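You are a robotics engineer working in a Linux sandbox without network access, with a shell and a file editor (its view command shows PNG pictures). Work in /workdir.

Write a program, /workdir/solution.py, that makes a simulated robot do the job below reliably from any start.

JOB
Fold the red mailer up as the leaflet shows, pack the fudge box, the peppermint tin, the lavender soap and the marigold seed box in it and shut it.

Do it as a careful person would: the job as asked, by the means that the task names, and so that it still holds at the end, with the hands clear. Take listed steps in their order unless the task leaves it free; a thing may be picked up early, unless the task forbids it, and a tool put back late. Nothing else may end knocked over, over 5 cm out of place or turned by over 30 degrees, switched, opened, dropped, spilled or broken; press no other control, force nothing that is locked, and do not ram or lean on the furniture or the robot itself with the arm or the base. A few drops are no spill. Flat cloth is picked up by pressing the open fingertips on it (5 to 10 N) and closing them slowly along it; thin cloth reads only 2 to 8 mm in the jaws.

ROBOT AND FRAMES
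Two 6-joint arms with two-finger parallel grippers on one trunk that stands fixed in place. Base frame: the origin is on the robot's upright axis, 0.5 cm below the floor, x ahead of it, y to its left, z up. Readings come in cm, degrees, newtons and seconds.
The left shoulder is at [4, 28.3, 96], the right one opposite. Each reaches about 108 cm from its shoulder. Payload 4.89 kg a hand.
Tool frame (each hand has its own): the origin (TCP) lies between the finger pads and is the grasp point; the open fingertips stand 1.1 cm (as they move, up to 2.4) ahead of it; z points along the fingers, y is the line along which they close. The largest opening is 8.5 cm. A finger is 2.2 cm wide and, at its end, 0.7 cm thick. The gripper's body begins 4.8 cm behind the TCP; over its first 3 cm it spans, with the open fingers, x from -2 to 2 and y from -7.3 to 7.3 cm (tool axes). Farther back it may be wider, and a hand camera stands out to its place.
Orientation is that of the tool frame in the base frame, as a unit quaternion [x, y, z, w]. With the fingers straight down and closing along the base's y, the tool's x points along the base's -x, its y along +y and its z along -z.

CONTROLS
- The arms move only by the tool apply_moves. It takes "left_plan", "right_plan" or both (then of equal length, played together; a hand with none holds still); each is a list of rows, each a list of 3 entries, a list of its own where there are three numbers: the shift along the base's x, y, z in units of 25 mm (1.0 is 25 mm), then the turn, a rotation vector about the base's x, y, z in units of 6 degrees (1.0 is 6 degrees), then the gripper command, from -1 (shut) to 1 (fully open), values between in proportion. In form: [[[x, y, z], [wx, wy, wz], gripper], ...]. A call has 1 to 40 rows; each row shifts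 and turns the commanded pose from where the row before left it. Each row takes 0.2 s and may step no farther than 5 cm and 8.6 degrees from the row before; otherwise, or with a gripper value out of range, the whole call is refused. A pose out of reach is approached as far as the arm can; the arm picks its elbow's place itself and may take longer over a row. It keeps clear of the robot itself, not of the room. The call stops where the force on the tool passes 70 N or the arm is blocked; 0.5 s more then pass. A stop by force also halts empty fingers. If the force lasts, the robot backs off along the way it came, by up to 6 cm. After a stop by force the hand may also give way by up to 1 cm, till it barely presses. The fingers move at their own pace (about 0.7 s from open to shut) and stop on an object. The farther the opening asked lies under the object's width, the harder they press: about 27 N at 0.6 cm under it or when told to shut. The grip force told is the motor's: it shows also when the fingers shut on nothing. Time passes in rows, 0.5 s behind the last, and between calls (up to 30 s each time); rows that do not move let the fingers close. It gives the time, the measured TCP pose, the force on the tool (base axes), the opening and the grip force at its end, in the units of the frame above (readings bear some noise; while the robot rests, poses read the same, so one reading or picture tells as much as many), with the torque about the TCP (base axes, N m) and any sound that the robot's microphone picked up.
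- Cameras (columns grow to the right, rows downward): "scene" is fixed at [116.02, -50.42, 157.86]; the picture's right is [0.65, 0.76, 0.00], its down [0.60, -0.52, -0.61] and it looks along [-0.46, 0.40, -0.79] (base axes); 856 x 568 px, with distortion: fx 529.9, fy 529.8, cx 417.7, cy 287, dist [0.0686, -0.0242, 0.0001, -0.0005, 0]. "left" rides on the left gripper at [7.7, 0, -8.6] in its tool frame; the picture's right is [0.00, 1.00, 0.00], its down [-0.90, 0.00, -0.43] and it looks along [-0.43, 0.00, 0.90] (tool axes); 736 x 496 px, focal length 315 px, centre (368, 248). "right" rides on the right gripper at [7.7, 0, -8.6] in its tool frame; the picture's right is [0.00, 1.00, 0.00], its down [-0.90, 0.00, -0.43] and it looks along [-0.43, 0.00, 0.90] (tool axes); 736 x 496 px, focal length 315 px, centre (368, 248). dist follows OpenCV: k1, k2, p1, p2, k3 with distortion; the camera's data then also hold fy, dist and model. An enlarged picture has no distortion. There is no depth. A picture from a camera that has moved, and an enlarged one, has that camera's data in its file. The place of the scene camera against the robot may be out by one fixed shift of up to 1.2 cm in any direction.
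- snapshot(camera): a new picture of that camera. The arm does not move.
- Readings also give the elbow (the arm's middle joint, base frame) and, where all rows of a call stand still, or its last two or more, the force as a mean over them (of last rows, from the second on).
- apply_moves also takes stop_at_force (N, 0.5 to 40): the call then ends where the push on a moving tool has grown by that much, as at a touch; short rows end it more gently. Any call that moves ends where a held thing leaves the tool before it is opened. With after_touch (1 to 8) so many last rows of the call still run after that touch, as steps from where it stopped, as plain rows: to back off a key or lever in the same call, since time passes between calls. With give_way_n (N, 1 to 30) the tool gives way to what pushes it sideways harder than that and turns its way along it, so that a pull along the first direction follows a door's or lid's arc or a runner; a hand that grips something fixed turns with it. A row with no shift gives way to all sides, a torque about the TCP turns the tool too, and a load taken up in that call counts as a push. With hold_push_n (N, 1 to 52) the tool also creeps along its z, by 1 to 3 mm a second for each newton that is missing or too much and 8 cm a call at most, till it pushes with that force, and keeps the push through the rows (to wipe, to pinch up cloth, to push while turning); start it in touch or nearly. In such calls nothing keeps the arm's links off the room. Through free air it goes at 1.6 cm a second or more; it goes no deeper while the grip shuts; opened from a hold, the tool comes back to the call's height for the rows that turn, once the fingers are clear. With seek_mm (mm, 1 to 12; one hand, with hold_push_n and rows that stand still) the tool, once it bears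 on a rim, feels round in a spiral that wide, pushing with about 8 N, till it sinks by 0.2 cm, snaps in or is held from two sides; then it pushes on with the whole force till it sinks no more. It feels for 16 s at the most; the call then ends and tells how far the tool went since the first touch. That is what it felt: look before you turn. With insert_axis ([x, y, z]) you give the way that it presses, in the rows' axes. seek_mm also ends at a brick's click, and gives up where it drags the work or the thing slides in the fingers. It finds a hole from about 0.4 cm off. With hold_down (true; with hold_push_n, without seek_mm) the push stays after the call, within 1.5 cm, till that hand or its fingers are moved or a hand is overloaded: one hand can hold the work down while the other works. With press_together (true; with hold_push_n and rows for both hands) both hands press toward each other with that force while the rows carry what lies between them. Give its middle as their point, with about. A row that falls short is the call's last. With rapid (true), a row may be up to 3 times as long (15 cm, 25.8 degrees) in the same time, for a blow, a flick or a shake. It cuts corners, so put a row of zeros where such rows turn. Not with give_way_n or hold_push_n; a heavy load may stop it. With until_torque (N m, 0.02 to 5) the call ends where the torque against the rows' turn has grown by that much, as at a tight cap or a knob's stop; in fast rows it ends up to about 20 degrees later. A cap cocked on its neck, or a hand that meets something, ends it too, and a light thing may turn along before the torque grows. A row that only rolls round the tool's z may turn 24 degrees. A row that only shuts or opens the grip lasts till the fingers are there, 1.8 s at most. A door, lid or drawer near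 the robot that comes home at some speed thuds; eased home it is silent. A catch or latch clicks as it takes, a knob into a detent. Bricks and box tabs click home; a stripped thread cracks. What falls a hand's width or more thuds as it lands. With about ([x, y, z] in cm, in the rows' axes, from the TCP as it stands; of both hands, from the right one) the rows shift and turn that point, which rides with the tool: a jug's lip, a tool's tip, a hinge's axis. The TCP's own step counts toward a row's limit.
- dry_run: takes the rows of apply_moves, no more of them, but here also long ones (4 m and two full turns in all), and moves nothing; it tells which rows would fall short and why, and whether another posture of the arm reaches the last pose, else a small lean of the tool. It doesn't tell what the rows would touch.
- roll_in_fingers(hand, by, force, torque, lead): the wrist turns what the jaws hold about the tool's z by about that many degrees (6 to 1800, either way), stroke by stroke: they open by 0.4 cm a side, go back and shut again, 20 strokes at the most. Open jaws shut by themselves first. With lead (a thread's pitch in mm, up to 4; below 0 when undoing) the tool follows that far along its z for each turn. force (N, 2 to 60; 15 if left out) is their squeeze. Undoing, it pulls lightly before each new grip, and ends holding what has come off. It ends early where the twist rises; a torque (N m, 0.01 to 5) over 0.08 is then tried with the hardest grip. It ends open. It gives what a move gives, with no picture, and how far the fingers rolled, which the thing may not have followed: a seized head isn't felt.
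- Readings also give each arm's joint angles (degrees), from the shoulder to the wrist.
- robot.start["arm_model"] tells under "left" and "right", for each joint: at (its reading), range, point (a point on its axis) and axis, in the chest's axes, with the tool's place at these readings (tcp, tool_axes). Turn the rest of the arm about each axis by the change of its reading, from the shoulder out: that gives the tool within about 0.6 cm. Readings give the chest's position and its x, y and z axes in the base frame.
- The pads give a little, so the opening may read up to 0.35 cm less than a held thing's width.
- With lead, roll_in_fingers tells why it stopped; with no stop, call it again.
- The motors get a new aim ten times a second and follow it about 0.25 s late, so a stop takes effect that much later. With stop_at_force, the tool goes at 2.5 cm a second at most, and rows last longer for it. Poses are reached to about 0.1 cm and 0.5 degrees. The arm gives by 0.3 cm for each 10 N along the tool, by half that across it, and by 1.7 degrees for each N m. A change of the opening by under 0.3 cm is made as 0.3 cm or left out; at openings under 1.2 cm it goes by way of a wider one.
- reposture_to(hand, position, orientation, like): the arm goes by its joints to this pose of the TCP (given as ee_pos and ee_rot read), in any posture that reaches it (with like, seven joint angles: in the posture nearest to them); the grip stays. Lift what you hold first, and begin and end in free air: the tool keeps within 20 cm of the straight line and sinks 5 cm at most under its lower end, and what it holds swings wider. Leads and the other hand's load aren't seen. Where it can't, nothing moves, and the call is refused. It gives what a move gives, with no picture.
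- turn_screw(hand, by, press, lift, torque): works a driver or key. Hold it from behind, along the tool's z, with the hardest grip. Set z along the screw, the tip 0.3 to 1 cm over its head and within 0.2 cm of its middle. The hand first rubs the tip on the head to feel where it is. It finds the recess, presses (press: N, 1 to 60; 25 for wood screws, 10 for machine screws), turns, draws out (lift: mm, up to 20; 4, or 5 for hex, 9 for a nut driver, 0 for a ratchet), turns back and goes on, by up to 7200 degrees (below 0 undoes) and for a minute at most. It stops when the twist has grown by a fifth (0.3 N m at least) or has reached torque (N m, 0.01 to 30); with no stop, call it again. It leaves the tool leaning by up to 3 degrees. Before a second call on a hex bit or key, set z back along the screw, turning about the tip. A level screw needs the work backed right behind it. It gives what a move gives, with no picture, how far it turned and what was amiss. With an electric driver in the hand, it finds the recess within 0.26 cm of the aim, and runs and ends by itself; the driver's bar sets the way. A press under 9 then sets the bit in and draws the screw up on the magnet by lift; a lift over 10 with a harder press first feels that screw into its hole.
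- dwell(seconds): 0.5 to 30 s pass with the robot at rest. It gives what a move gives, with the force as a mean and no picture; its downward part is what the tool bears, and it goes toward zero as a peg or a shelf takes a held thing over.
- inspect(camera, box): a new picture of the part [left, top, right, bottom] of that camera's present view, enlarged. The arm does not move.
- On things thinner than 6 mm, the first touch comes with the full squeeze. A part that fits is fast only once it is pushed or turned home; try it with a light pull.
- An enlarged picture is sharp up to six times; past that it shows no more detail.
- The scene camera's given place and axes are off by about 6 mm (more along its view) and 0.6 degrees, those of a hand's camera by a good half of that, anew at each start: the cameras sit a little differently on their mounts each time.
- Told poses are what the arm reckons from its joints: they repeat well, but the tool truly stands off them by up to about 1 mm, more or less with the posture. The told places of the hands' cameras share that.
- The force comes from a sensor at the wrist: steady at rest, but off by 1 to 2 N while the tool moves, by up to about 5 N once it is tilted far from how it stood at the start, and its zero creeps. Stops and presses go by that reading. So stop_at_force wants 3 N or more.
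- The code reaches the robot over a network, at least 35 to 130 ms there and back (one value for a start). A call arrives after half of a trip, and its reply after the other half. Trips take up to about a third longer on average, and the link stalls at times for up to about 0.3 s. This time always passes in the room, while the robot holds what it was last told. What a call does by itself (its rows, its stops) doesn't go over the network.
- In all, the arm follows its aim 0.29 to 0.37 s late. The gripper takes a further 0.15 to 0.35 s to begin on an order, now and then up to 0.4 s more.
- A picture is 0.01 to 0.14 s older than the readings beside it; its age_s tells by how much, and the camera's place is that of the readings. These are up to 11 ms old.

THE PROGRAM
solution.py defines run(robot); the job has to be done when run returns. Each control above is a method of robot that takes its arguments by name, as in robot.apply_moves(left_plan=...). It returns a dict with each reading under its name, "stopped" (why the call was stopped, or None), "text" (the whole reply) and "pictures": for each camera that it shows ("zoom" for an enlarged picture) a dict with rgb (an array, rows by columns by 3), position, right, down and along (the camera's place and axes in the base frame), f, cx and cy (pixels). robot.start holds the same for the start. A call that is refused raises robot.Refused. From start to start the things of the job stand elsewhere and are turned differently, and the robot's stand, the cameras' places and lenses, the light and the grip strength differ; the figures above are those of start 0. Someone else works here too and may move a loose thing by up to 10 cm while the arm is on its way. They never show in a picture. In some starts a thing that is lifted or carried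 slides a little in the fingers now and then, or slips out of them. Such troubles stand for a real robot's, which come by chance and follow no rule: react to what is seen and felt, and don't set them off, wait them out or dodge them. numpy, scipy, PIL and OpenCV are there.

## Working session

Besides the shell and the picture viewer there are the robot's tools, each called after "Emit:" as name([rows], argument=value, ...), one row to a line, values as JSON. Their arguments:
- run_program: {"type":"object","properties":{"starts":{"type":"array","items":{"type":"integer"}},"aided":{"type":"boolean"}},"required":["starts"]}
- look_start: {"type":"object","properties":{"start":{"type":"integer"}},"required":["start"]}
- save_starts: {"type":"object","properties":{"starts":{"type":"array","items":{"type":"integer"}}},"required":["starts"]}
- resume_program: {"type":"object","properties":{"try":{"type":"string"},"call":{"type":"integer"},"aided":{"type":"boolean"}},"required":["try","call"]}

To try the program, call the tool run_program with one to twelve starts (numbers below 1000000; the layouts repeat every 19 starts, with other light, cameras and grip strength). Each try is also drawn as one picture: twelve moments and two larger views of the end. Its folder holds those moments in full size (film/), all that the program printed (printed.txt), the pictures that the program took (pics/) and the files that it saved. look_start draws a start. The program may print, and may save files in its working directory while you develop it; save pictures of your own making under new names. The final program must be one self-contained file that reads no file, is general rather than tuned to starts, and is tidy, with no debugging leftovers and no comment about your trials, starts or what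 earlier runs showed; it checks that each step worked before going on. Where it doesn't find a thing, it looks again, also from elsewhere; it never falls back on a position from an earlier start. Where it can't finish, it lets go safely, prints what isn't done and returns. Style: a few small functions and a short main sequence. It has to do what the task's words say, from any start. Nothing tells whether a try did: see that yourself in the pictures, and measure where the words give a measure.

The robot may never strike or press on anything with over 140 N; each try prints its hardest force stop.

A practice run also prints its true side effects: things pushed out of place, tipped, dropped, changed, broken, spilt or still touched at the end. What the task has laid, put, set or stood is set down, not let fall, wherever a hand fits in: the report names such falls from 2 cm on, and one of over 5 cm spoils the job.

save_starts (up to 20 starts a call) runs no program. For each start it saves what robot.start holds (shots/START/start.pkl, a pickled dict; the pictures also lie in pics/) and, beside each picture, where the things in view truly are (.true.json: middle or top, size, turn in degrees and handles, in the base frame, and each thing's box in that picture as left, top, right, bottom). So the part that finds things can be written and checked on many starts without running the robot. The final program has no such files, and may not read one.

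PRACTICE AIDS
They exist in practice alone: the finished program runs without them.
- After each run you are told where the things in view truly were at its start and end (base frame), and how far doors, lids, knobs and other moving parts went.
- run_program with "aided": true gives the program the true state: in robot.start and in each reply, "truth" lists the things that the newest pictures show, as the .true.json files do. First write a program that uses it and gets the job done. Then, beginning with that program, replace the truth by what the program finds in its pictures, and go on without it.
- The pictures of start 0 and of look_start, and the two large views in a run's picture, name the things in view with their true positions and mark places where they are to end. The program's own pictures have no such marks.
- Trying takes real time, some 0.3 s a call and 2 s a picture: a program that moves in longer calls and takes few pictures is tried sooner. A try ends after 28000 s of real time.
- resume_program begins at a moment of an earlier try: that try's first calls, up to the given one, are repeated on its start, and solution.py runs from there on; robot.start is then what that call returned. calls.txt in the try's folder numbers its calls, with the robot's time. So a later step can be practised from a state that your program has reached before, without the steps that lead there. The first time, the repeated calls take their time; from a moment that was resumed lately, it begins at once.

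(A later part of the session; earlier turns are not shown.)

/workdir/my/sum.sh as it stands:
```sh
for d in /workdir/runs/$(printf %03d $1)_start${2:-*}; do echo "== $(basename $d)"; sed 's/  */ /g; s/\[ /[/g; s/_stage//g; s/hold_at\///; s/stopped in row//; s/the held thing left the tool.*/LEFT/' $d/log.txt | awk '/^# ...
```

Emit:
run_program(starts=[265,272,280,281,282,283,284,285,286,287,288,289], aided=true)

```text
start 265: the program ran to its end; ended at 1995 s after 1125 calls; force stops 0; side effects: none; picture: runs/109_start265/film.png
truly, at the start (base frame, cm): red mailer middle [61.7, -35.9, 74.0], turned -56.0 degrees; fudge box middle [35.1, -15.0, 74.8], turned 168.0 degrees; red mailer inside top [62.1, -35.6, 74.1], turned -56.0 degrees; peppermint tin middle [44.7, 0.7, 74.8], turned 1.0 degrees; lavender soap middle [92.7, -58.3, 74.8], turned 131.0 degrees; marigold seed box middle [90.3, -36.5, 74.7], turned -142.0 degrees; red mailer left lid wing middle [70.2, -17.3, 74.0], turned to 0.0 degrees (shut 90.0, open 0.0); mailer leaflet middle [90.6, -5.9, 87.1], turned -47.0 degrees; red mailer left back ear middle [62.4, -21.5, 74.0], turned to 0.0 degrees (shut 90.0, open 0.0); red mailer left inner wall middle [50.8, -19.8, 74.0], turned to 0.0 degrees (shut 90.0, open 0.0); red mailer left wall top middle [52.7, -22.7, 74.0], turned to 0.0 degrees (shut 90.0, open 0.0); red mailer left outer wall middle [54.7, -25.5, 74.0], turned to -0.0 degrees (shut 90.0, open 0.0); red mailer right front ear middle [61.1, -50.2, 74.0], turned to -0.0 degrees (shut 90.0, open 0.0); red mailer tuck flap middle [83.0, -21.4, 74.0], turned to -0.0 degrees (shut 90.0, open 0.0); red mailer lid middle [76.1, -26.0, 74.0], turned to -0.0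 degrees (shut 90.0, open 0.0); red mailer front wall middle [54.5, -40.8, 74.0], turned to 0.0 degrees (shut 90.0, open 0.0)
truly, at the end (base frame, cm): 
truly, parts that move: red mailer left lid wing turns from 90 (shut) to 0 (open) degrees: 0 at the start, 0 to 160 on the way, 91.7 at the end; red mailer left back ear turns from 90 (shut) to 0 (open) degrees: 0 at the start, -57.8 to 149.1 on the way, 89.5 at the end; red mailer left inner wall turns from 90 (shut) to 0 (open) degrees: 0 at the start, -0.7 to 106.6 on the way, 86.3 at the end; red mailer left wall top turns from 90 (shut) to 0 (open) degrees: 0 at the start, -0.4 to 97.9 on the way, 93 at the end; red mailer left outer wall turns from 90 (shut) to 0 (open) degrees: -0 at the start, -0.2 to 90.4 on the way, 89.6 at the end; red mailer right front ear turns from 90 (shut) to 0 (open) degrees: -0 at the start, -63.5 to 160.6 on the way, 89.5 at the end; red mailer tuck flap turns from 90 (shut) to 0 (open) degrees: -0 at the start, -0 to 112.6 on the way, 88.1 at the end; red mailer lid turns from 90 (shut) to 0 (open) degrees: -0 at the start, -10.5 to 91.4 on the way, 91.4 at the end

start 272: the program ran to its end; ended at 2003 s after 1107 calls; force stops 0; side effects: none; picture: runs/109_start272/film.png
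truly, at the start (base frame, cm): red mailer middle [70.0, -5.0, 75.1], turned -19.0 degrees; fudge box middle [45.5, 1.7, 75.9], turned 76.0 degrees; red mailer inside top [70.1, -4.7, 75.2], turned -19.0 degrees; peppermint tin middle [39.9, -15.2, 75.8], turned -154.0 degrees; lavender soap middle [97.3, -1.5, 76.0], turned -21.0 degrees; marigold seed box middle [94.3, 13.2, 75.9], turned 13.0 degrees; mailer leaflet middle [72.7, 34.2, 88.2], turned 4.0 degrees; red mailer left lid wing middle [65.6, 14.9, 75.1], turned to 0.0 degrees (shut 90.0, open 0.0); red mailer left back ear middle [61.9, 6.8, 75.1], turned to 0.0 degrees (shut 90.0, open 0.0); red mailer front wall middle [67.2, -13.3, 75.1], turned to 0.0 degrees (shut 90.0, open 0.0); red mailer left inner wall middle [51.6, 1.2, 75.1], turned to 0.0 degrees (shut 90.0, open 0.0); red mailer left wall top middle [54.8, 0.1, 75.1], turned to 0.0 degrees (shut 90.0, open 0.0); red mailer lid middle [75.6, 11.5, 75.1], turned to -0.0 degrees (shut 90.0, open 0.0); red mailer tuck flap middle [78.2, 19.3, 75.1], turned to -0.0 degrees (shut 90.0, open 0.0); red mailer right front ear middle [78.1, -16.9, 75.1], turned to -0.0 degrees (shut 90.0, open 0.0); red mailer left outer wall middle [58.1, -1.0, 75.1], turned to -0.0 degrees (shut 90.0, open 0.0)
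truly, at the end (base frame, cm): mailer leaflet middle [72.7, 34.2, 88.2], turned 4.0 degrees; black piano key middle [56.6, 59.6, 76.3], turned -84.0 degrees; note d piano key middle [53.5, 64.7, 75.7], turned -84.0 degrees
truly, parts that move: red mailer left lid wing turns from 90 (shut) to 0 (open) degrees: 0 at the start, 0 to 161.3 on the way, 92.6 at the end; red mailer left back ear turns from 90 (shut) to 0 (open) degrees: 0 at the start, -54.9 to 146.7 on the way, 89.5 at the end; red mailer front wall turns from 90 (shut) to 0 (open) degrees: 0 at the start, 0 to 155.5 on the way, 89.4 at the end; red mailer left inner wall turns from 90 (shut) to 0 (open) degrees: 0 at the start, 0 to 109.3 on the way, 86.5 at the end; red mailer left wall top turns from 90 (shut) to 0 (open) degrees: 0 at the start, 0 to 98.2 on the way, 92.9 at the end; red mailer lid turns from 90 (shut) to 0 (open) degrees: -0 at the start, -8.5 to 91.5 on the way, 91.5 at the end; red mailer tuck flap turns from 90 (shut) to 0 (open) degrees: -0 at the start, -0 to 114.8 on the way, 88.1 at the end; red mailer right front ear turns from 90 (shut) to 0 (open) degrees: -0 at the start, -60.3 to 160.6 on the way, 89.5 at the end

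start 280: the program ran to its end; ended at 1456 s after 828 calls; force stops 0; side effects: none; picture: runs/109_start280/film.png
truly, at the start (base frame, cm): red mailer middle [58.1, -49.9, 75.0], turned -31.0 degrees; fudge box middle [46.5, -18.3, 75.9], turned 9.0 degrees; red mailer inside top [58.3, -49.6, 75.1], turned -31.0 degrees; peppermint tin middle [57.1, -20.5, 75.7], turned 172.0 degrees; lavender soap middle [93.9, -58.4, 75.9], turned -160.0 degrees; marigold seed box middle [77.4, -76.0, 75.7], turned -101.0 degrees; red mailer left front ear middle [43.8, -51.5, 75.0], turned to -0.0 degrees (shut 90.0, open 0.0); red mailer left wall top middle [44.4, -41.8, 75.0], turned to 0.0 degrees (shut 90.0, open 0.0); red mailer left outer wall middle [47.4, -43.6, 75.0], turned to -0.0 degrees (shut 90.0, open 0.0); red mailer left inner wall middle [41.4, -40.0, 75.0], turned to 0.0 degrees (shut 90.0, open 0.0); red mailer front wall middle [53.7, -57.5, 75.0], turned to 0.0 degrees (shut 90.0, open 0.0); red mailer left back ear middle [52.7, -36.6, 75.0], turned to 0.0 degrees (shut 90.0, open 0.0); red mailer back wall middle [62.6, -42.3, 75.0], turned to -0.0 degrees (shut 90.0, open 0.0); mailer leaflet middle [87.7, -15.6, 88.1], turned -43.0 degrees; red mailer left lid wing middle [58.0, -29.5, 75.0], turned to 0.0 degrees (shut 90.0, open 0.0); red mailer right front ear middle [63.6, -63.2, 75.0], turned to -0.0 degrees (shut 90.0, open 0.0)
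truly, at the end (base frame, cm): red mailer right wall top middle [63.2, -18.3, 81.3], turned to 83.4 degrees (shut 90.0, open 0.0)
truly, parts that move: red mailer left front ear turns from 90 (shut) to 0 (open) degrees: -0 at the start, -60.6 to 157.6 on the way, 89.5 at the end; red mailer left wall top turns from 90 (shut) to 0 (open) degrees: 0 at the start, -0.3 to 98.2 on the way, 91 at the end; red mailer left outer wall turns from 90 (shut) to 0 (open) degrees: -0 at the start, -0 to 90.4 on the way, 89.6 at the end; red mailer left inner wall turns from 90 (shut) to 0 (open) degrees: 0 at the start, -0.5 to 110.3 on the way, 88.4 at the end; red mailer front wall turns from 90 (shut) to 0 (open) degrees: 0 at the start, 0 to 155.6 on the way, 89.4 at the end; red mailer left back ear turns from 90 (shut) to 0 (open) degrees: 0 at the start, -51.2 to 90 on the way, 89.5 at the end; red mailer back wall turns from 90 (shut) to 0 (open) degrees: -0 at the start, -0 to 153.9 on the way, 90.9 at the end; red mailer left lid wing turns from 90 (shut) to 0 (open) degrees: 0 at the start, 0 to 161.3 on the way, 93.4 at the end

start 281: the program ran to its end; ended at 1561 s after 823 calls; force stops 1, the hardest at 70 N; side effects: none; picture: runs/109_start281/film.png
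truly, at the start (base frame, cm): red mailer middle [67.7, -5.6, 73.7], turned -9.0 degrees; fudge box middle [41.2, -14.4, 74.5], turned 69.0 degrees; red mailer inside top [67.8, -5.2, 73.8], turned -9.0 degrees; peppermint tin middle [40.9, 14.2, 74.4], turned 110.0 degrees; lavender soap middle [102.8, 0.6, 74.5], turned -70.0 degrees; marigold seed box middle [95.5, 11.9, 74.4], turned 49.0 degrees; mailer leaflet middle [68.4, 38.2, 86.8], turned 4.0 degrees; red mailer left lid wing middle [59.9, 13.3, 73.7], turned to 0.0 degrees (shut 90.0, open 0.0); red mailer tuck flap middle [71.6, 19.8, 73.7], turned to -0.0 degrees (shut 90.0, open 0.0); red mailer lid middle [70.3, 11.7, 73.7], turned to -0.0 degrees (shut 90.0, open 0.0); red mailer front wall middle [66.4, -14.2, 73.7], turned to 0.0 degrees (shut 90.0, open 0.0); red mailer right front ear middle [77.7, -15.9, 73.7], turned to -0.0 degrees (shut 90.0, open 0.0); red mailer left back ear middle [57.6, 4.7, 73.7], turned to 0.0 degrees (shut 90.0, open 0.0); red mailer left front ear middle [55.0, -12.4, 73.7], turned to -0.0 degrees (shut 90.0, open 0.0); red mailer back wall middle [69.0, 3.1, 73.7], turned to -0.0 degrees (shut 90.0, open 0.0); red mailer right lid wing middle [80.7, 10.1, 73.7], turned to 0.0 degrees (shut 90.0, open 0.0)
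truly, at the end (base frame, cm): mailer leaflet middle [68.4, 38.2, 86.8], turned 4.0 degrees
truly, parts that move: red mailer left lid wing turns from 90 (shut) to 0 (open) degrees: 0 at the start, 0 to 161.6 on the way, 92.7 at the end; red mailer tuck flap turns from 90 (shut) to 0 (open) degrees: -0 at the start, -0 to 115.5 on the way, 88.1 at the end; red mailer lid turns from 90 (shut) to 0 (open) degrees: -0 at the start, -11.2 to 91.5 on the way, 91.5 at the end; red mailer front wall turns from 90 (shut) to 0 (open) degrees: 0 at the start, 0 to 155.8 on the way, 89.4 at the end; red mailer right front ear turns from 90 (shut) to 0 (open) degrees: -0 at the start, -61.2 to 159.4 on the way, 89.5 at the end; red mailer left back ear turns from 90 (shut) to 0 (open) degrees: 0 at the start, -59.9 to 145.3 on the way, 89.5 at the end; red mailer left front ear turns from 90 (shut) to 0 (open) degrees: -0 at the start, -61.2 to 160 on the way, 89.5 at the end; red mailer back wall turns from 90 (shut) to 0 (open) degrees: -0 at the start, -0 to 156.6 on the way, 90.9 at the end

start 282: the program ran to its end; ended at 1301 s after 694 calls; force stops 0; side effects: none; picture: runs/109_start282/film.png
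truly, at the start (base frame, cm): red mailer middle [65.3, -7.9, 74.0], turned 2.0 degrees; fudge box middle [36.1, -20.1, 74.8], turned -16.0 degrees; red mailer inside top [65.3, -7.5, 74.1], turned 2.0 degrees; peppermint tin middle [43.9, 4.2, 74.7], turned 127.0 degrees; lavender soap middle [105.0, -12.7, 74.8], turned -98.0 degrees; marigold seed box middle [93.5, -3.9, 74.8], turned -144.0 degrees; mailer leaflet middle [69.8, 32.5, 87.1], turned -2.0 degrees; red mailer left lid wing middle [54.0, 9.2, 74.0], turned to 0.0 degrees (shut 90.0, open 0.0); red mailer left front ear middle [54.2, -17.0, 74.0], turned to -0.0 degrees (shut 90.0, open 0.0); red mailer tuck flap middle [64.2, 17.8, 74.0], turned to -0.0 degrees (shut 90.0, open 0.0); red mailer lid middle [64.6, 9.6, 74.0], turned to -0.0 degrees (shut 90.0, open 0.0); red mailer front wall middle [65.7, -16.6, 74.0], turned to 0.0 degrees (shut 90.0, open 0.0); red mailer left back ear middle [53.4, 0.3, 74.0], turned to 0.0 degrees (shut 90.0, open 0.0); red mailer left outer wall middle [52.8, -8.4, 74.0], turned to -0.0 degrees (shut 90.0, open 0.0); red mailer left wall top middle [49.3, -8.5, 74.0], turned to 0.0 degrees (shut 90.0, open 0.0); red mailer left inner wall middle [45.9, -8.7, 74.0], turned to 0.0 degrees (shut 90.0, open 0.0)
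truly, at the end (base frame, cm): red mailer middle [57.9, -5.6, 74.0], turned -46.0 degrees; mailer leaflet middle [69.8, 32.5, 87.1], turned -2.0 degrees; brass thumb nut middle [68.9, 56.6, 74.6], turned -180.0 degrees
truly, parts that move: red mailer left lid wing turns from 90 (shut) to 0 (open) degrees: 0 at the start, 0 to 161.1 on the way, 92.1 at the end; red mailer left front ear turns from 90 (shut) to 0 (open) degrees: -0 at the start, -59.5 to 160.3 on the way, 89.7 at the end; red mailer tuck flap turns from 90 (shut) to 0 (open) degrees: -0 at the start, -0 to 119.1 on the way, 88.3 at the end; red mailer lid turns from 90 (shut) to 0 (open) degrees: -0 at the start, -10.7 to 91.3 on the way, 91.3 at the end; red mailer front wall turns from 90 (shut) to 0 (open) degrees: 0 at the start, 0 to 155.3 on the way, 89.3 at the end; red mailer left back ear turns from 90 (shut) to 0 (open) degrees: 0 at the start, -58.5 to 147 on the way, 89.5 at the end; red mailer left outer wall turns from 90 (shut) to 0 (open) degrees: -0 at the start, -0 to 90.4 on the way, 89.6 at the end; red mailer left wall top turns from 90 (shut) to 0 (open) degrees: 0 at the start, 0 to 98.3 on the way, 94.2 at the end

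start 283: the program ran to its end; ended at 1536 s after 851 calls; force stops 0; side effects: none; picture: runs/109_start283/film.png
truly, at the start (base frame, cm): red mailer middle [54.5, 0.7, 73.8], turned -109.0 degrees; fudge box middle [34.1, -12.2, 74.6], turned 161.0 degrees; red mailer inside top [54.8, 0.5, 74.0], turned -109.0 degrees; peppermint tin middle [37.5, 14.6, 74.5], turned 40.0 degrees; lavender soap middle [94.4, 14.3, 74.7], turned -48.0 degrees; marigold seed box middle [105.2, -10.5, 74.5], turned 95.0 degrees; red mailer left front ear middle [50.1, 14.4, 73.8], turned to -0.0 degrees (shut 90.0, open 0.0); red mailer left inner wall middle [60.8, 19.0, 73.8], turned to 0.0 degrees (shut 90.0, open 0.0); red mailer left wall top middle [59.7, 15.8, 73.8], turned to 0.0 degrees (shut 90.0, open 0.0); mailer leaflet middle [72.0, 36.1, 86.9], turned -4.0 degrees; red mailer left outer wall middle [58.6, 12.5, 73.8], turned to -0.0 degrees (shut 90.0, open 0.0); red mailer right inner wall middle [48.1, -17.7, 73.8], turned to -0.0 degrees (shut 90.0, open 0.0); red mailer right wall top middle [49.2, -14.4, 73.8], turned to -0.0 degrees (shut 90.0, open 0.0); red mailer right outer wall middle [50.4, -11.1, 73.8], turned to -0.0 degrees (shut 90.0, open 0.0); red mailer front wall middle [46.2, 3.5, 73.8], turned to 0.0 degrees (shut 90.0, open 0.0); red mailer right back ear middle [58.9, -13.0, 73.8], turned to 0.0 degrees (shut 90.0, open 0.0)
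truly, at the end (base frame, cm): mailer leaflet middle [72.0, 36.1, 86.9], turned -4.0 degrees
truly, parts that move: red mailer left front ear turns from 90 (shut) to 0 (open) degrees: -0 at the start, -61.2 to 159.9 on the way, 89.5 at the end; red mailer left inner wall turns from 90 (shut) to 0 (open) degrees: 0 at the start, 0 to 101.1 on the way, 85.5 at the end; red mailer left wall top turns from 90 (shut) to 0 (open) degrees: 0 at the start, 0 to 98.3 on the way, 93.8 at the end; red mailer left outer wall turns from 90 (shut) to 0 (open) degrees: -0 at the start, -0 to 90.3 on the way, 89.6 at the end; red mailer right inner wall turns from 90 (shut) to 0 (open) degrees: -0 at the start, -0 to 109.9 on the way, 87.1 at the end; red mailer right wall top turns from 90 (shut) to 0 (open) degrees: -0 at the start, -0.5 to 97.9 on the way, 92.3 at the end; red mailer right outer wall turns from 90 (shut) to 0 (open) degrees: -0 at the start, -0.3 to 90.3 on the way, 89.6 at the end; red mailer front wall turns from 90 (shut) to 0 (open) degrees: 0 at the start, 0 to 155.8 on the way, 89.3 at the end

start 284: the program ran to its end; ended at 1515 s after 846 calls; force stops 0; side effects: none; picture: runs/109_start284/film.png
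truly, at the start (base frame, cm): red mailer middle [61.7, -35.9, 74.0], turned -56.0 degrees; fudge box middle [35.1, -15.0, 74.8], turned 168.0 degrees; red mailer inside top [62.1, -35.6, 74.1], turned -56.0 degrees; peppermint tin middle [44.7, 0.7, 74.8], turned 1.0 degrees; lavender soap middle [92.7, -58.3, 74.8], turned 131.0 degrees; marigold seed box middle [90.3, -36.5, 74.7], turned -142.0 degrees; red mailer front wall middle [54.5, -40.8, 74.0], turned to 0.0 degrees (shut 90.0, open 0.0); red mailer right front ear middle [61.1, -50.2, 74.0], turned to -0.0 degrees (shut 90.0, open 0.0); red mailer left front ear middle [48.1, -31.3, 74.0], turned to -0.0 degrees (shut 90.0, open 0.0); red mailer right outer wall middle [68.8, -46.2, 74.0], turned to -0.0 degrees (shut 90.0, open 0.0); red mailer left outer wall middle [54.7, -25.5, 74.0], turned to -0.0 degrees (shut 90.0, open 0.0); red mailer right wall top middle [70.7, -49.1, 74.0], turned to 0.0 degrees (shut 90.0, open 0.0); red mailer left wall top middle [52.7, -22.7, 74.0], turned to 0.0 degrees (shut 90.0, open 0.0); red mailer left inner wall middle [50.8, -19.8, 74.0], turned to 0.0 degrees (shut 90.0, open 0.0); red mailer right inner wall middle [72.7, -51.9, 74.0], turned to 0.0 degrees (shut 90.0, open 0.0); red mailer left back ear middle [62.4, -21.5, 74.0], turned to 0.0 degrees (shut 90.0, open 0.0)
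truly, at the end (base frame, cm): 
truly, parts that move: red mailer front wall turns from 90 (shut) to 0 (open) degrees: 0 at the start, 0 to 156.9 on the way, 89.3 at the end; red mailer right front ear turns from 90 (shut) to 0 (open) degrees: -0 at the start, -64.7 to 162.4 on the way, 89.5 at the end; red mailer left front ear turns from 90 (shut) to 0 (open) degrees: -0 at the start, -64.7 to 161.4 on the way, 89.5 at the end; red mailer right outer wall turns from 90 (shut) to 0 (open) degrees: -0 at the start, -0.6 to 90.4 on the way, 89.6 at the end; red mailer left outer wall turns from 90 (shut) to 0 (open) degrees: -0 at the start, -0 to 90.4 on the way, 89.6 at the end; red mailer right wall top turns from 90 (shut) to 0 (open) degrees: 0 at the start, -0.5 to 94.9 on the way, 91.3 at the end; red mailer left wall top turns from 90 (shut) to 0 (open) degrees: 0 at the start, -0.2 to 98.3 on the way, 91.7 at the end; red mailer left inner wall turns from 90 (shut) to 0 (open) degrees: 0 at the start, -0.2 to 107.7 on the way, 87.7 at the end

start 285: the program ran to its end; ended at 1473 s after 774 calls; force stops 0; side effects: none; picture: runs/109_start285/film.png
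truly, at the start (base frame, cm): red mailer middle [69.3, -11.0, 74.7], turned -24.0 degrees; fudge box middle [27.6, -10.3, 75.5], turned 25.0 degrees; red mailer inside top [69.5, -10.7, 74.8], turned -24.0 degrees; peppermint tin middle [47.9, 10.3, 75.4], turned 142.0 degrees; lavender soap middle [107.8, -23.0, 75.6], turned -62.0 degrees; marigold seed box middle [97.4, -13.9, 75.5], turned -35.0 degrees; mailer leaflet middle [69.9, 28.2, 87.8], turned -7.0 degrees; red mailer left lid wing middle [67.0, 9.2, 74.7], turned to 0.0 degrees (shut 90.0, open 0.0); red mailer left back ear middle [62.5, 1.6, 74.7], turned to 0.0 degrees (shut 90.0, open 0.0); red mailer left inner wall middle [51.7, -3.0, 74.7], turned to 0.0 degrees (shut 90.0, open 0.0); red mailer left wall top middle [54.8, -4.4, 74.7], turned to 0.0 degrees (shut 90.0, open 0.0); red mailer right front ear middle [76.2, -23.7, 74.7], turned to -0.0 degrees (shut 90.0, open 0.0); red mailer left outer wall middle [57.9, -5.8, 74.7], turned to -0.0 degrees (shut 90.0, open 0.0); red mailer front wall middle [65.7, -19.0, 74.7], turned to 0.0 degrees (shut 90.0, open 0.0); red mailer lid middle [76.6, 4.9, 74.7], turned to -0.0 degrees (shut 90.0, open 0.0); red mailer back wall middle [73.0, -3.0, 74.7], turned to -0.0 degrees (shut 90.0, open 0.0)
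truly, at the end (base frame, cm): mailer leaflet middle [69.9, 28.2, 87.8], turned -7.0 degrees; black piano key middle [64.2, 54.8, 75.9], turned -96.0 degrees
truly, parts that move: red mailer left lid wing turns from 90 (shut) to 0 (open) degrees: 0 at the start, 0 to 161.1 on the way, 92.4 at the end; red mailer left back ear turns from 90 (shut) to 0 (open) degrees: 0 at the start, -63.9 to 148.3 on the way, 89.5 at the end; red mailer left inner wall turns from 90 (shut) to 0 (open) degrees: 0 at the start, 0 to 107 on the way, 87.3 at the end; red mailer left wall top turns from 90 (shut) to 0 (open) degrees: 0 at the start, 0 to 98.3 on the way, 92.1 at the end; red mailer right front ear turns from 90 (shut) to 0 (open) degrees: -0 at the start, -60 to 160.3 on the way, 89.5 at the end; red mailer left outer wall turns from 90 (shut) to 0 (open) degrees: -0 at the start, -0 to 90.4 on the way, 89.6 at the end; red mailer front wall turns from 90 (shut) to 0 (open) degrees: 0 at the start, 0 to 155.5 on the way, 89.3 at the end; red mailer lid turns from 90 (shut) to 0 (open) degrees: -0 at the start, -9.6 to 91.4 on the way, 91.4 at the end

start 286: the program ran to its end; ended at 1540 s after 872 calls; force stops 0; side effects: none; picture: runs/109_start286/film.png
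truly, at the start (base frame, cm): red mailer middle [72.5, -5.5, 73.9], turned -10.0 degrees; fudge box middle [33.3, 6.1, 74.8], turned 86.0 degrees; red mailer inside top [72.6, -5.1, 74.0], turned -10.0 degrees; peppermint tin middle [44.1, -11.5, 74.7], turned 99.0 degrees; lavender soap middle [96.2, 6.9, 74.8], turned 144.0 degrees; marigold seed box middle [103.5, -3.6, 74.7], turned 76.0 degrees; mailer leaflet middle [74.1, 36.5, 87.0], turned -6.0 degrees; red mailer left lid wing middle [65.2, 13.6, 73.9], turned to 0.0 degrees (shut 90.0, open 0.0); red mailer tuck flap middle [77.0, 19.8, 73.9], turned to -0.0 degrees (shut 90.0, open 0.0); red mailer left back ear middle [62.7, 5.1, 73.9], turned to 0.0 degrees (shut 90.0, open 0.0); red mailer lid middle [75.6, 11.7, 73.9], turned to -0.0 degrees (shut 90.0, open 0.0); red mailer left front ear middle [59.6, -12.0, 73.9], turned to -0.0 degrees (shut 90.0, open 0.0); red mailer back wall middle [74.0, 3.2, 73.9], turned to -0.0 degrees (shut 90.0, open 0.0); red mailer left wall top middle [56.7, -2.7, 73.9], turned to 0.0 degrees (shut 90.0, open 0.0); red mailer left inner wall middle [53.4, -2.1, 73.9], turned to 0.0 degrees (shut 90.0, open 0.0); red mailer left outer wall middle [60.2, -3.3, 73.9], turned to -0.0 degrees (shut 90.0, open 0.0)
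truly, at the end (base frame, cm): mailer leaflet middle [74.1, 36.5, 87.0], turned -6.0 degrees
truly, parts that move: red mailer left lid wing turns from 90 (shut) to 0 (open) degrees: 0 at the start, 0 to 160.2 on the way, 92.9 at the end; red mailer tuck flap turns from 90 (shut) to 0 (open) degrees: -0 at the start, -0 to 115.8 on the way, 88.3 at the end; red mailer left back ear turns from 90 (shut) to 0 (open) degrees: 0 at the start, -54 to 148.2 on the way, 89.5 at the end; red mailer lid turns from 90 (shut) to 0 (open) degrees: -0 at the start, -4.1 to 91.3 on the way, 91.3 at the end; red mailer left front ear turns from 90 (shut) to 0 (open) degrees: -0 at the start, -58.8 to 162.9 on the way, 89.5 at the end; red mailer back wall turns from 90 (shut) to 0 (open) degrees: -0 at the start, -0 to 154.7 on the way, 91.1 at the end; red mailer left wall top turns from 90 (shut) to 0 (open) degrees: 0 at the start, 0 to 98.3 on the way, 93.2 at the end; red mailer left inner wall turns from 90 (shut) to 0 (open) degrees: 0 at the start, 0 to 109.4 on the way, 86.1 at the end

start 287: the program ran to its end; ended at 1662 s after 964 calls; force stops 0; side effects: none; picture: runs/109_start287/film.png
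truly, at the start (base frame, cm): red mailer middle [69.4, -14.2, 74.6], turned -43.0 degrees; fudge box middle [42.9, 11.1, 75.5], turned 129.0 degrees; red mailer inside top [69.7, -14.0, 74.8], turned -43.0 degrees; peppermint tin middle [68.3, 14.9, 75.3], turned -149.0 degrees; lavender soap middle [91.8, -31.9, 75.4], turned -92.0 degrees; marigold seed box middle [103.8, -39.2, 75.4], turned 35.0 degrees; red mailer right front ear middle [71.9, -28.4, 74.6], turned to -0.0 degrees (shut 90.0, open 0.0); red mailer front wall middle [63.4, -20.6, 74.6], turned to 0.0 degrees (shut 90.0, open 0.0); red mailer left inner wall middle [55.2, -1.0, 74.6], turned to 0.0 degrees (shut 90.0, open 0.0); red mailer left wall top middle [57.7, -3.3, 74.6], turned to 0.0 degrees (shut 90.0, open 0.0); red mailer left back ear middle [66.9, -0.1, 74.6], turned to 0.0 degrees (shut 90.0, open 0.0); red mailer right outer wall middle [78.5, -22.8, 74.6], turned to -0.0 degrees (shut 90.0, open 0.0); red mailer right wall top middle [81.1, -25.2, 74.6], turned to 0.0 degrees (shut 90.0, open 0.0); red mailer left outer wall middle [60.3, -5.7, 74.6], turned to -0.0 degrees (shut 90.0, open 0.0); red mailer left lid wing middle [73.7, 5.7, 74.6], turned to 0.0 degrees (shut 90.0, open 0.0); red mailer right inner wall middle [83.6, -27.5, 74.6], turned to 0.0 degrees (shut 90.0, open 0.0)
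truly, at the end (base frame, cm): 
truly, parts that move: red mailer right front ear turns from 90 (shut) to 0 (open) degrees: -0 at the start, -57.8 to 158.8 on the way, 89.5 at the end; red mailer front wall turns from 90 (shut) to 0 (open) degrees: 0 at the start, 0 to 154.8 on the way, 89.4 at the end; red mailer left inner wall turns from 90 (shut) to 0 (open) degrees: 0 at the start, 0 to 110.1 on the way, 87.7 at the end; red mailer left wall top turns from 90 (shut) to 0 (open) degrees: 0 at the start, 0 to 98.3 on the way, 91.7 at the end; red mailer left back ear turns from 90 (shut) to 0 (open) degrees: 0 at the start, -53.5 to 146.2 on the way, 89.5 at the end; red mailer right outer wall turns from 90 (shut) to 0 (open) degrees: -0 at the start, -0.1 to 90.4 on the way, 89.6 at the end; red mailer right wall top turns from 90 (shut) to 0 (open) degrees: 0 at the start, -0.5 to 96.4 on the way, 92.2 at the end; red mailer left outer wall turns from 90 (shut) to 0 (open) degrees: -0 at the start, -0 to 90.4 on the way, 89.6 at the end

start 288: the program ran to its end; ended at 1451 s after 783 calls; force stops 0; side effects: none; picture: runs/109_start288/film.png
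truly, at the start (base frame, cm): red mailer middle [69.7, -4.1, 73.7], turned -1.0 degrees; fudge box middle [33.9, -8.0, 74.6], turned -54.0 degrees; red mailer inside top [69.7, -3.7, 73.9], turned -1.0 degrees; peppermint tin middle [49.2, 14.8, 74.5], turned -118.0 degrees; lavender soap middle [89.2, -14.9, 74.6], turned -79.0 degrees; marigold seed box middle [101.6, 2.8, 74.4], turned -19.0 degrees; red mailer left lid wing middle [59.5, 13.6, 73.7], turned to 0.0 degrees (shut 90.0, open 0.0); red mailer tuck flap middle [70.1, 21.6, 73.7], turned to -0.0 degrees (shut 90.0, open 0.0); red mailer lid middle [70.0, 13.4, 73.7], turned to -0.0 degrees (shut 90.0, open 0.0); mailer leaflet middle [79.2, 35.0, 86.9], turned -4.0 degrees; red mailer left front ear middle [58.0, -12.5, 73.7], turned to -0.0 degrees (shut 90.0, open 0.0); red mailer left back ear middle [58.3, 4.8, 73.7], turned to 0.0 degrees (shut 90.0, open 0.0); red mailer back wall middle [69.8, 4.7, 73.7], turned to -0.0 degrees (shut 90.0, open 0.0); red mailer front wall middle [69.5, -12.8, 73.7], turned to 0.0 degrees (shut 90.0, open 0.0); red mailer right lid wing middle [80.5, 13.2, 73.7], turned to 0.0 degrees (shut 90.0, open 0.0); red mailer left wall top middle [53.7, -3.8, 73.7], turned to 0.0 degrees (shut 90.0, open 0.0)
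truly, at the end (base frame, cm): mailer leaflet middle [79.2, 35.0, 86.9], turned -4.0 degrees
truly, parts that move: red mailer left lid wing turns from 90 (shut) to 0 (open) degrees: 0 at the start, 0 to 160.9 on the way, 93.3 at the end; red mailer tuck flap turns from 90 (shut) to 0 (open) degrees: -0 at the start, -0 to 113.5 on the way, 88.2 at the end; red mailer lid turns from 90 (shut) to 0 (open) degrees: -0 at the start, -4.8 to 91.4 on the way, 91.4 at the end; red mailer left front ear turns from 90 (shut) to 0 (open) degrees: -0 at the start, -59.2 to 160.2 on the way, 90 at the end; red mailer left back ear turns from 90 (shut) to 0 (open) degrees: 0 at the start, -56.2 to 147.6 on the way, 89.5 at the end; red mailer back wall turns from 90 (shut) to 0 (open) degrees: -0 at the start, -0 to 155.4 on the way, 91 at the end; red mailer front wall turns from 90 (shut) to 0 (open) degrees: 0 at the start, 0 to 155.2 on the way, 89.3 at the end; red mailer right lid wing turns from 90 (shut) to 0 (open) degrees: 0 at the start, 0 to 160.9 on the way, 92.1 at the end

start 289: the program ran to its end; ended at 1576 s after 894 calls; force stops 0; side effects: none; picture: runs/109_start289/film.png
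truly, at the start (base frame, cm): red mailer middle [66.6, -9.6, 74.7], turned -13.0 degrees; fudge box middle [34.7, -2.3, 75.6], turned 23.0 degrees; red mailer inside top [66.7, -9.2, 74.9], turned -13.0 degrees; peppermint tin middle [50.5, 12.4, 75.4], turned -73.0 degrees; lavender soap middle [94.9, 3.5, 75.6], turned -106.0 degrees; marigold seed box middle [96.2, -8.4, 75.5], turned -112.0 degrees; red mailer left lid wing middle [60.2, 9.8, 74.7], turned to 0.0 degrees (shut 90.0, open 0.0); red mailer front wall middle [64.7, -18.1, 74.7], turned to 0.0 degrees (shut 90.0, open 0.0); red mailer left front ear middle [53.5, -15.5, 74.7], turned to -0.0 degrees (shut 90.0, open 0.0); mailer leaflet middle [74.1, 35.8, 87.8], turned -6.0 degrees; red mailer left back ear middle [57.3, 1.4, 74.7], turned to 0.0 degrees (shut 90.0, open 0.0); red mailer tuck flap middle [72.3, 15.5, 74.7], turned to -0.0 degrees (shut 90.0, open 0.0); red mailer right front ear middle [75.9, -20.6, 74.7], turned to -0.0 degrees (shut 90.0, open 0.0); red mailer lid middle [70.5, 7.4, 74.7], turned to -0.0 degrees (shut 90.0, open 0.0); red mailer left outer wall middle [54.4, -6.8, 74.7], turned to -0.0 degrees (shut 90.0, open 0.0); red mailer left wall top middle [51.0, -6.0, 74.7], turned to 0.0 degrees (shut 90.0, open 0.0)
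truly, at the end (base frame, cm): red mailer middle [55.1, -3.1, 74.7], turned -48.0 degrees; mailer leaflet middle [74.1, 35.8, 87.8], turned -6.0 degrees
truly, parts that move: red mailer left lid wing turns from 90 (shut) to 0 (open) degrees: 0 at the start, 0 to 163.3 on the way, 95 at the end; red mailer front wall turns from 90 (shut) to 0 (open) degrees: 0 at the start, 0 to 155.4 on the way, 89.3 at the end; red mailer left front ear turns from 90 (shut) to 0 (open) degrees: -0 at the start, -59.7 to 158.6 on the way, 89.5 at the end; red mailer left back ear turns from 90 (shut) to 0 (open) degrees: 0 at the start, -57.5 to 144.6 on the way, 89.5 at the end; red mailer tuck flap turns from 90 (shut) to 0 (open) degrees: -0 at the start, -0 to 111.8 on the way, 88.2 at the end; red mailer right front ear turns from 90 (shut) to 0 (open) degrees: -0 at the start, -59.7 to 161.1 on the way, 89.5 at the end; red mailer lid turns from 90 (shut) to 0 (open) degrees: -0 at the start, -5.2 to 91.4 on the way, 91.4 at the end; red mailer left outer wall turns from 90 (shut) to 0 (open) degrees: -0 at the start, -0 to 90.4 on the way, 89.6 at the end
```

```bash
cd /workdir; sh my/sum.sh 109 | grep -vE 'LEFT|MOVED [0-9]* shut' | cut -c1-190
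```

```text
== 109_start265
#16 END 1125 t=1994 bw=91 fw=89 lbe=90 lfe=90 liw=86 llw=92 low=90 lwt=93 l=91 rbe=90 rfe=90 riw=90 rlw=92 row=90 rwt=89 tf=88
== 109_start272
#14  881 pack/travel heard: thud
#16 END 1107 t=2003 bw=91 fw=89 lbe=90 lfe=90 liw=86 llw=93 low=90 lwt=93 l=92 rbe=90 rfe=90 riw=88 rlw=93 row=90 rwt=92 tf=88
== 109_start280
#16 END 828 t=1455 bw=91 fw=89 lbe=90 lfe=90 liw=88 llw=93 low=90 lwt=91 l=92 rbe=90 rfe=90 riw=96 rlw=91 row=90 rwt=83 tf=88
== 109_start281
#7  TROUBLE 330 the tabs did not click home ['roll']
#7 locking the right side call 338 t=658
#8  STOP 396 roll/roll_side  19 (right hand): the force on the tool passed
#8  TROUBLE 396 an arm was held up:  19 (right hand): the force on the tool passed its limit at 70 N (the readings are from after the stop); the commanded pose is now the measured one ['roll
#8 locking the left side call 404 t=800
#16 END 823 t=1561 bw=91 fw=89 lbe=90 lfe=90 liw=86 llw=93 low=90 lwt=93 l=92 rbe=90 rfe=90 riw=90 rlw=92 row=90 rwt=89 tf=88
== 109_start282
#16 END 694 t=1301 bw=91 fw=89 lbe=90 lfe=90 liw=85 llw=92 low=90 lwt=94 l=91 rbe=90 rfe=90 riw=87 rlw=92 row=90 rwt=92 tf=88
== 109_start283
#16 END 851 t=1535 bw=91 fw=89 lbe=90 lfe=90 liw=86 llw=92 low=90 lwt=94 l=91 rbe=90 rfe=90 riw=87 rlw=93 row=90 rwt=92 tf=88
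== 109_start284
#16 END 846 t=1515 bw=91 fw=89 lbe=90 lfe=90 liw=88 llw=93 low=90 lwt=92 l=91 rbe=90 rfe=90 riw=88 rlw=92 row=90 rwt=91 tf=88
== 109_start285
#16 END 774 t=1472 bw=91 fw=89 lbe=90 lfe=90 liw=87 llw=92 low=90 lwt=92 l=91 rbe=90 rfe=90 riw=87 rlw=94 row=90 rwt=92 tf=88
== 109_start286
#16 END 872 t=1540 bw=91 fw=89 lbe=90 lfe=90 liw=86 llw=93 low=90 lwt=93 l=91 rbe=90 rfe=90 riw=88 rlw=93 row=90 rwt=91 tf=88
== 109_start287
#16 END 964 t=1661 bw=91 fw=89 lbe=90 lfe=90 liw=88 llw=92 low=90 lwt=92 l=91 rbe=90 rfe=90 riw=87 rlw=92 row=90 rwt=92 tf=88
== 109_start288
#16 END 783 t=1451 bw=91 fw=89 lbe=90 lfe=90 liw=88 llw=93 low=90 lwt=91 l=91 rbe=90 rfe=90 riw=88 rlw=92 row=90 rwt=92 tf=88
== 109_start289
#16 END 894 t=1576 bw=91 fw=89 lbe=90 lfe=90 liw=88 llw=95 low=90 lwt=92 l=91 rbe=90 rfe=90 riw=87 rlw=93 row=90 rwt=92 tf=88
```

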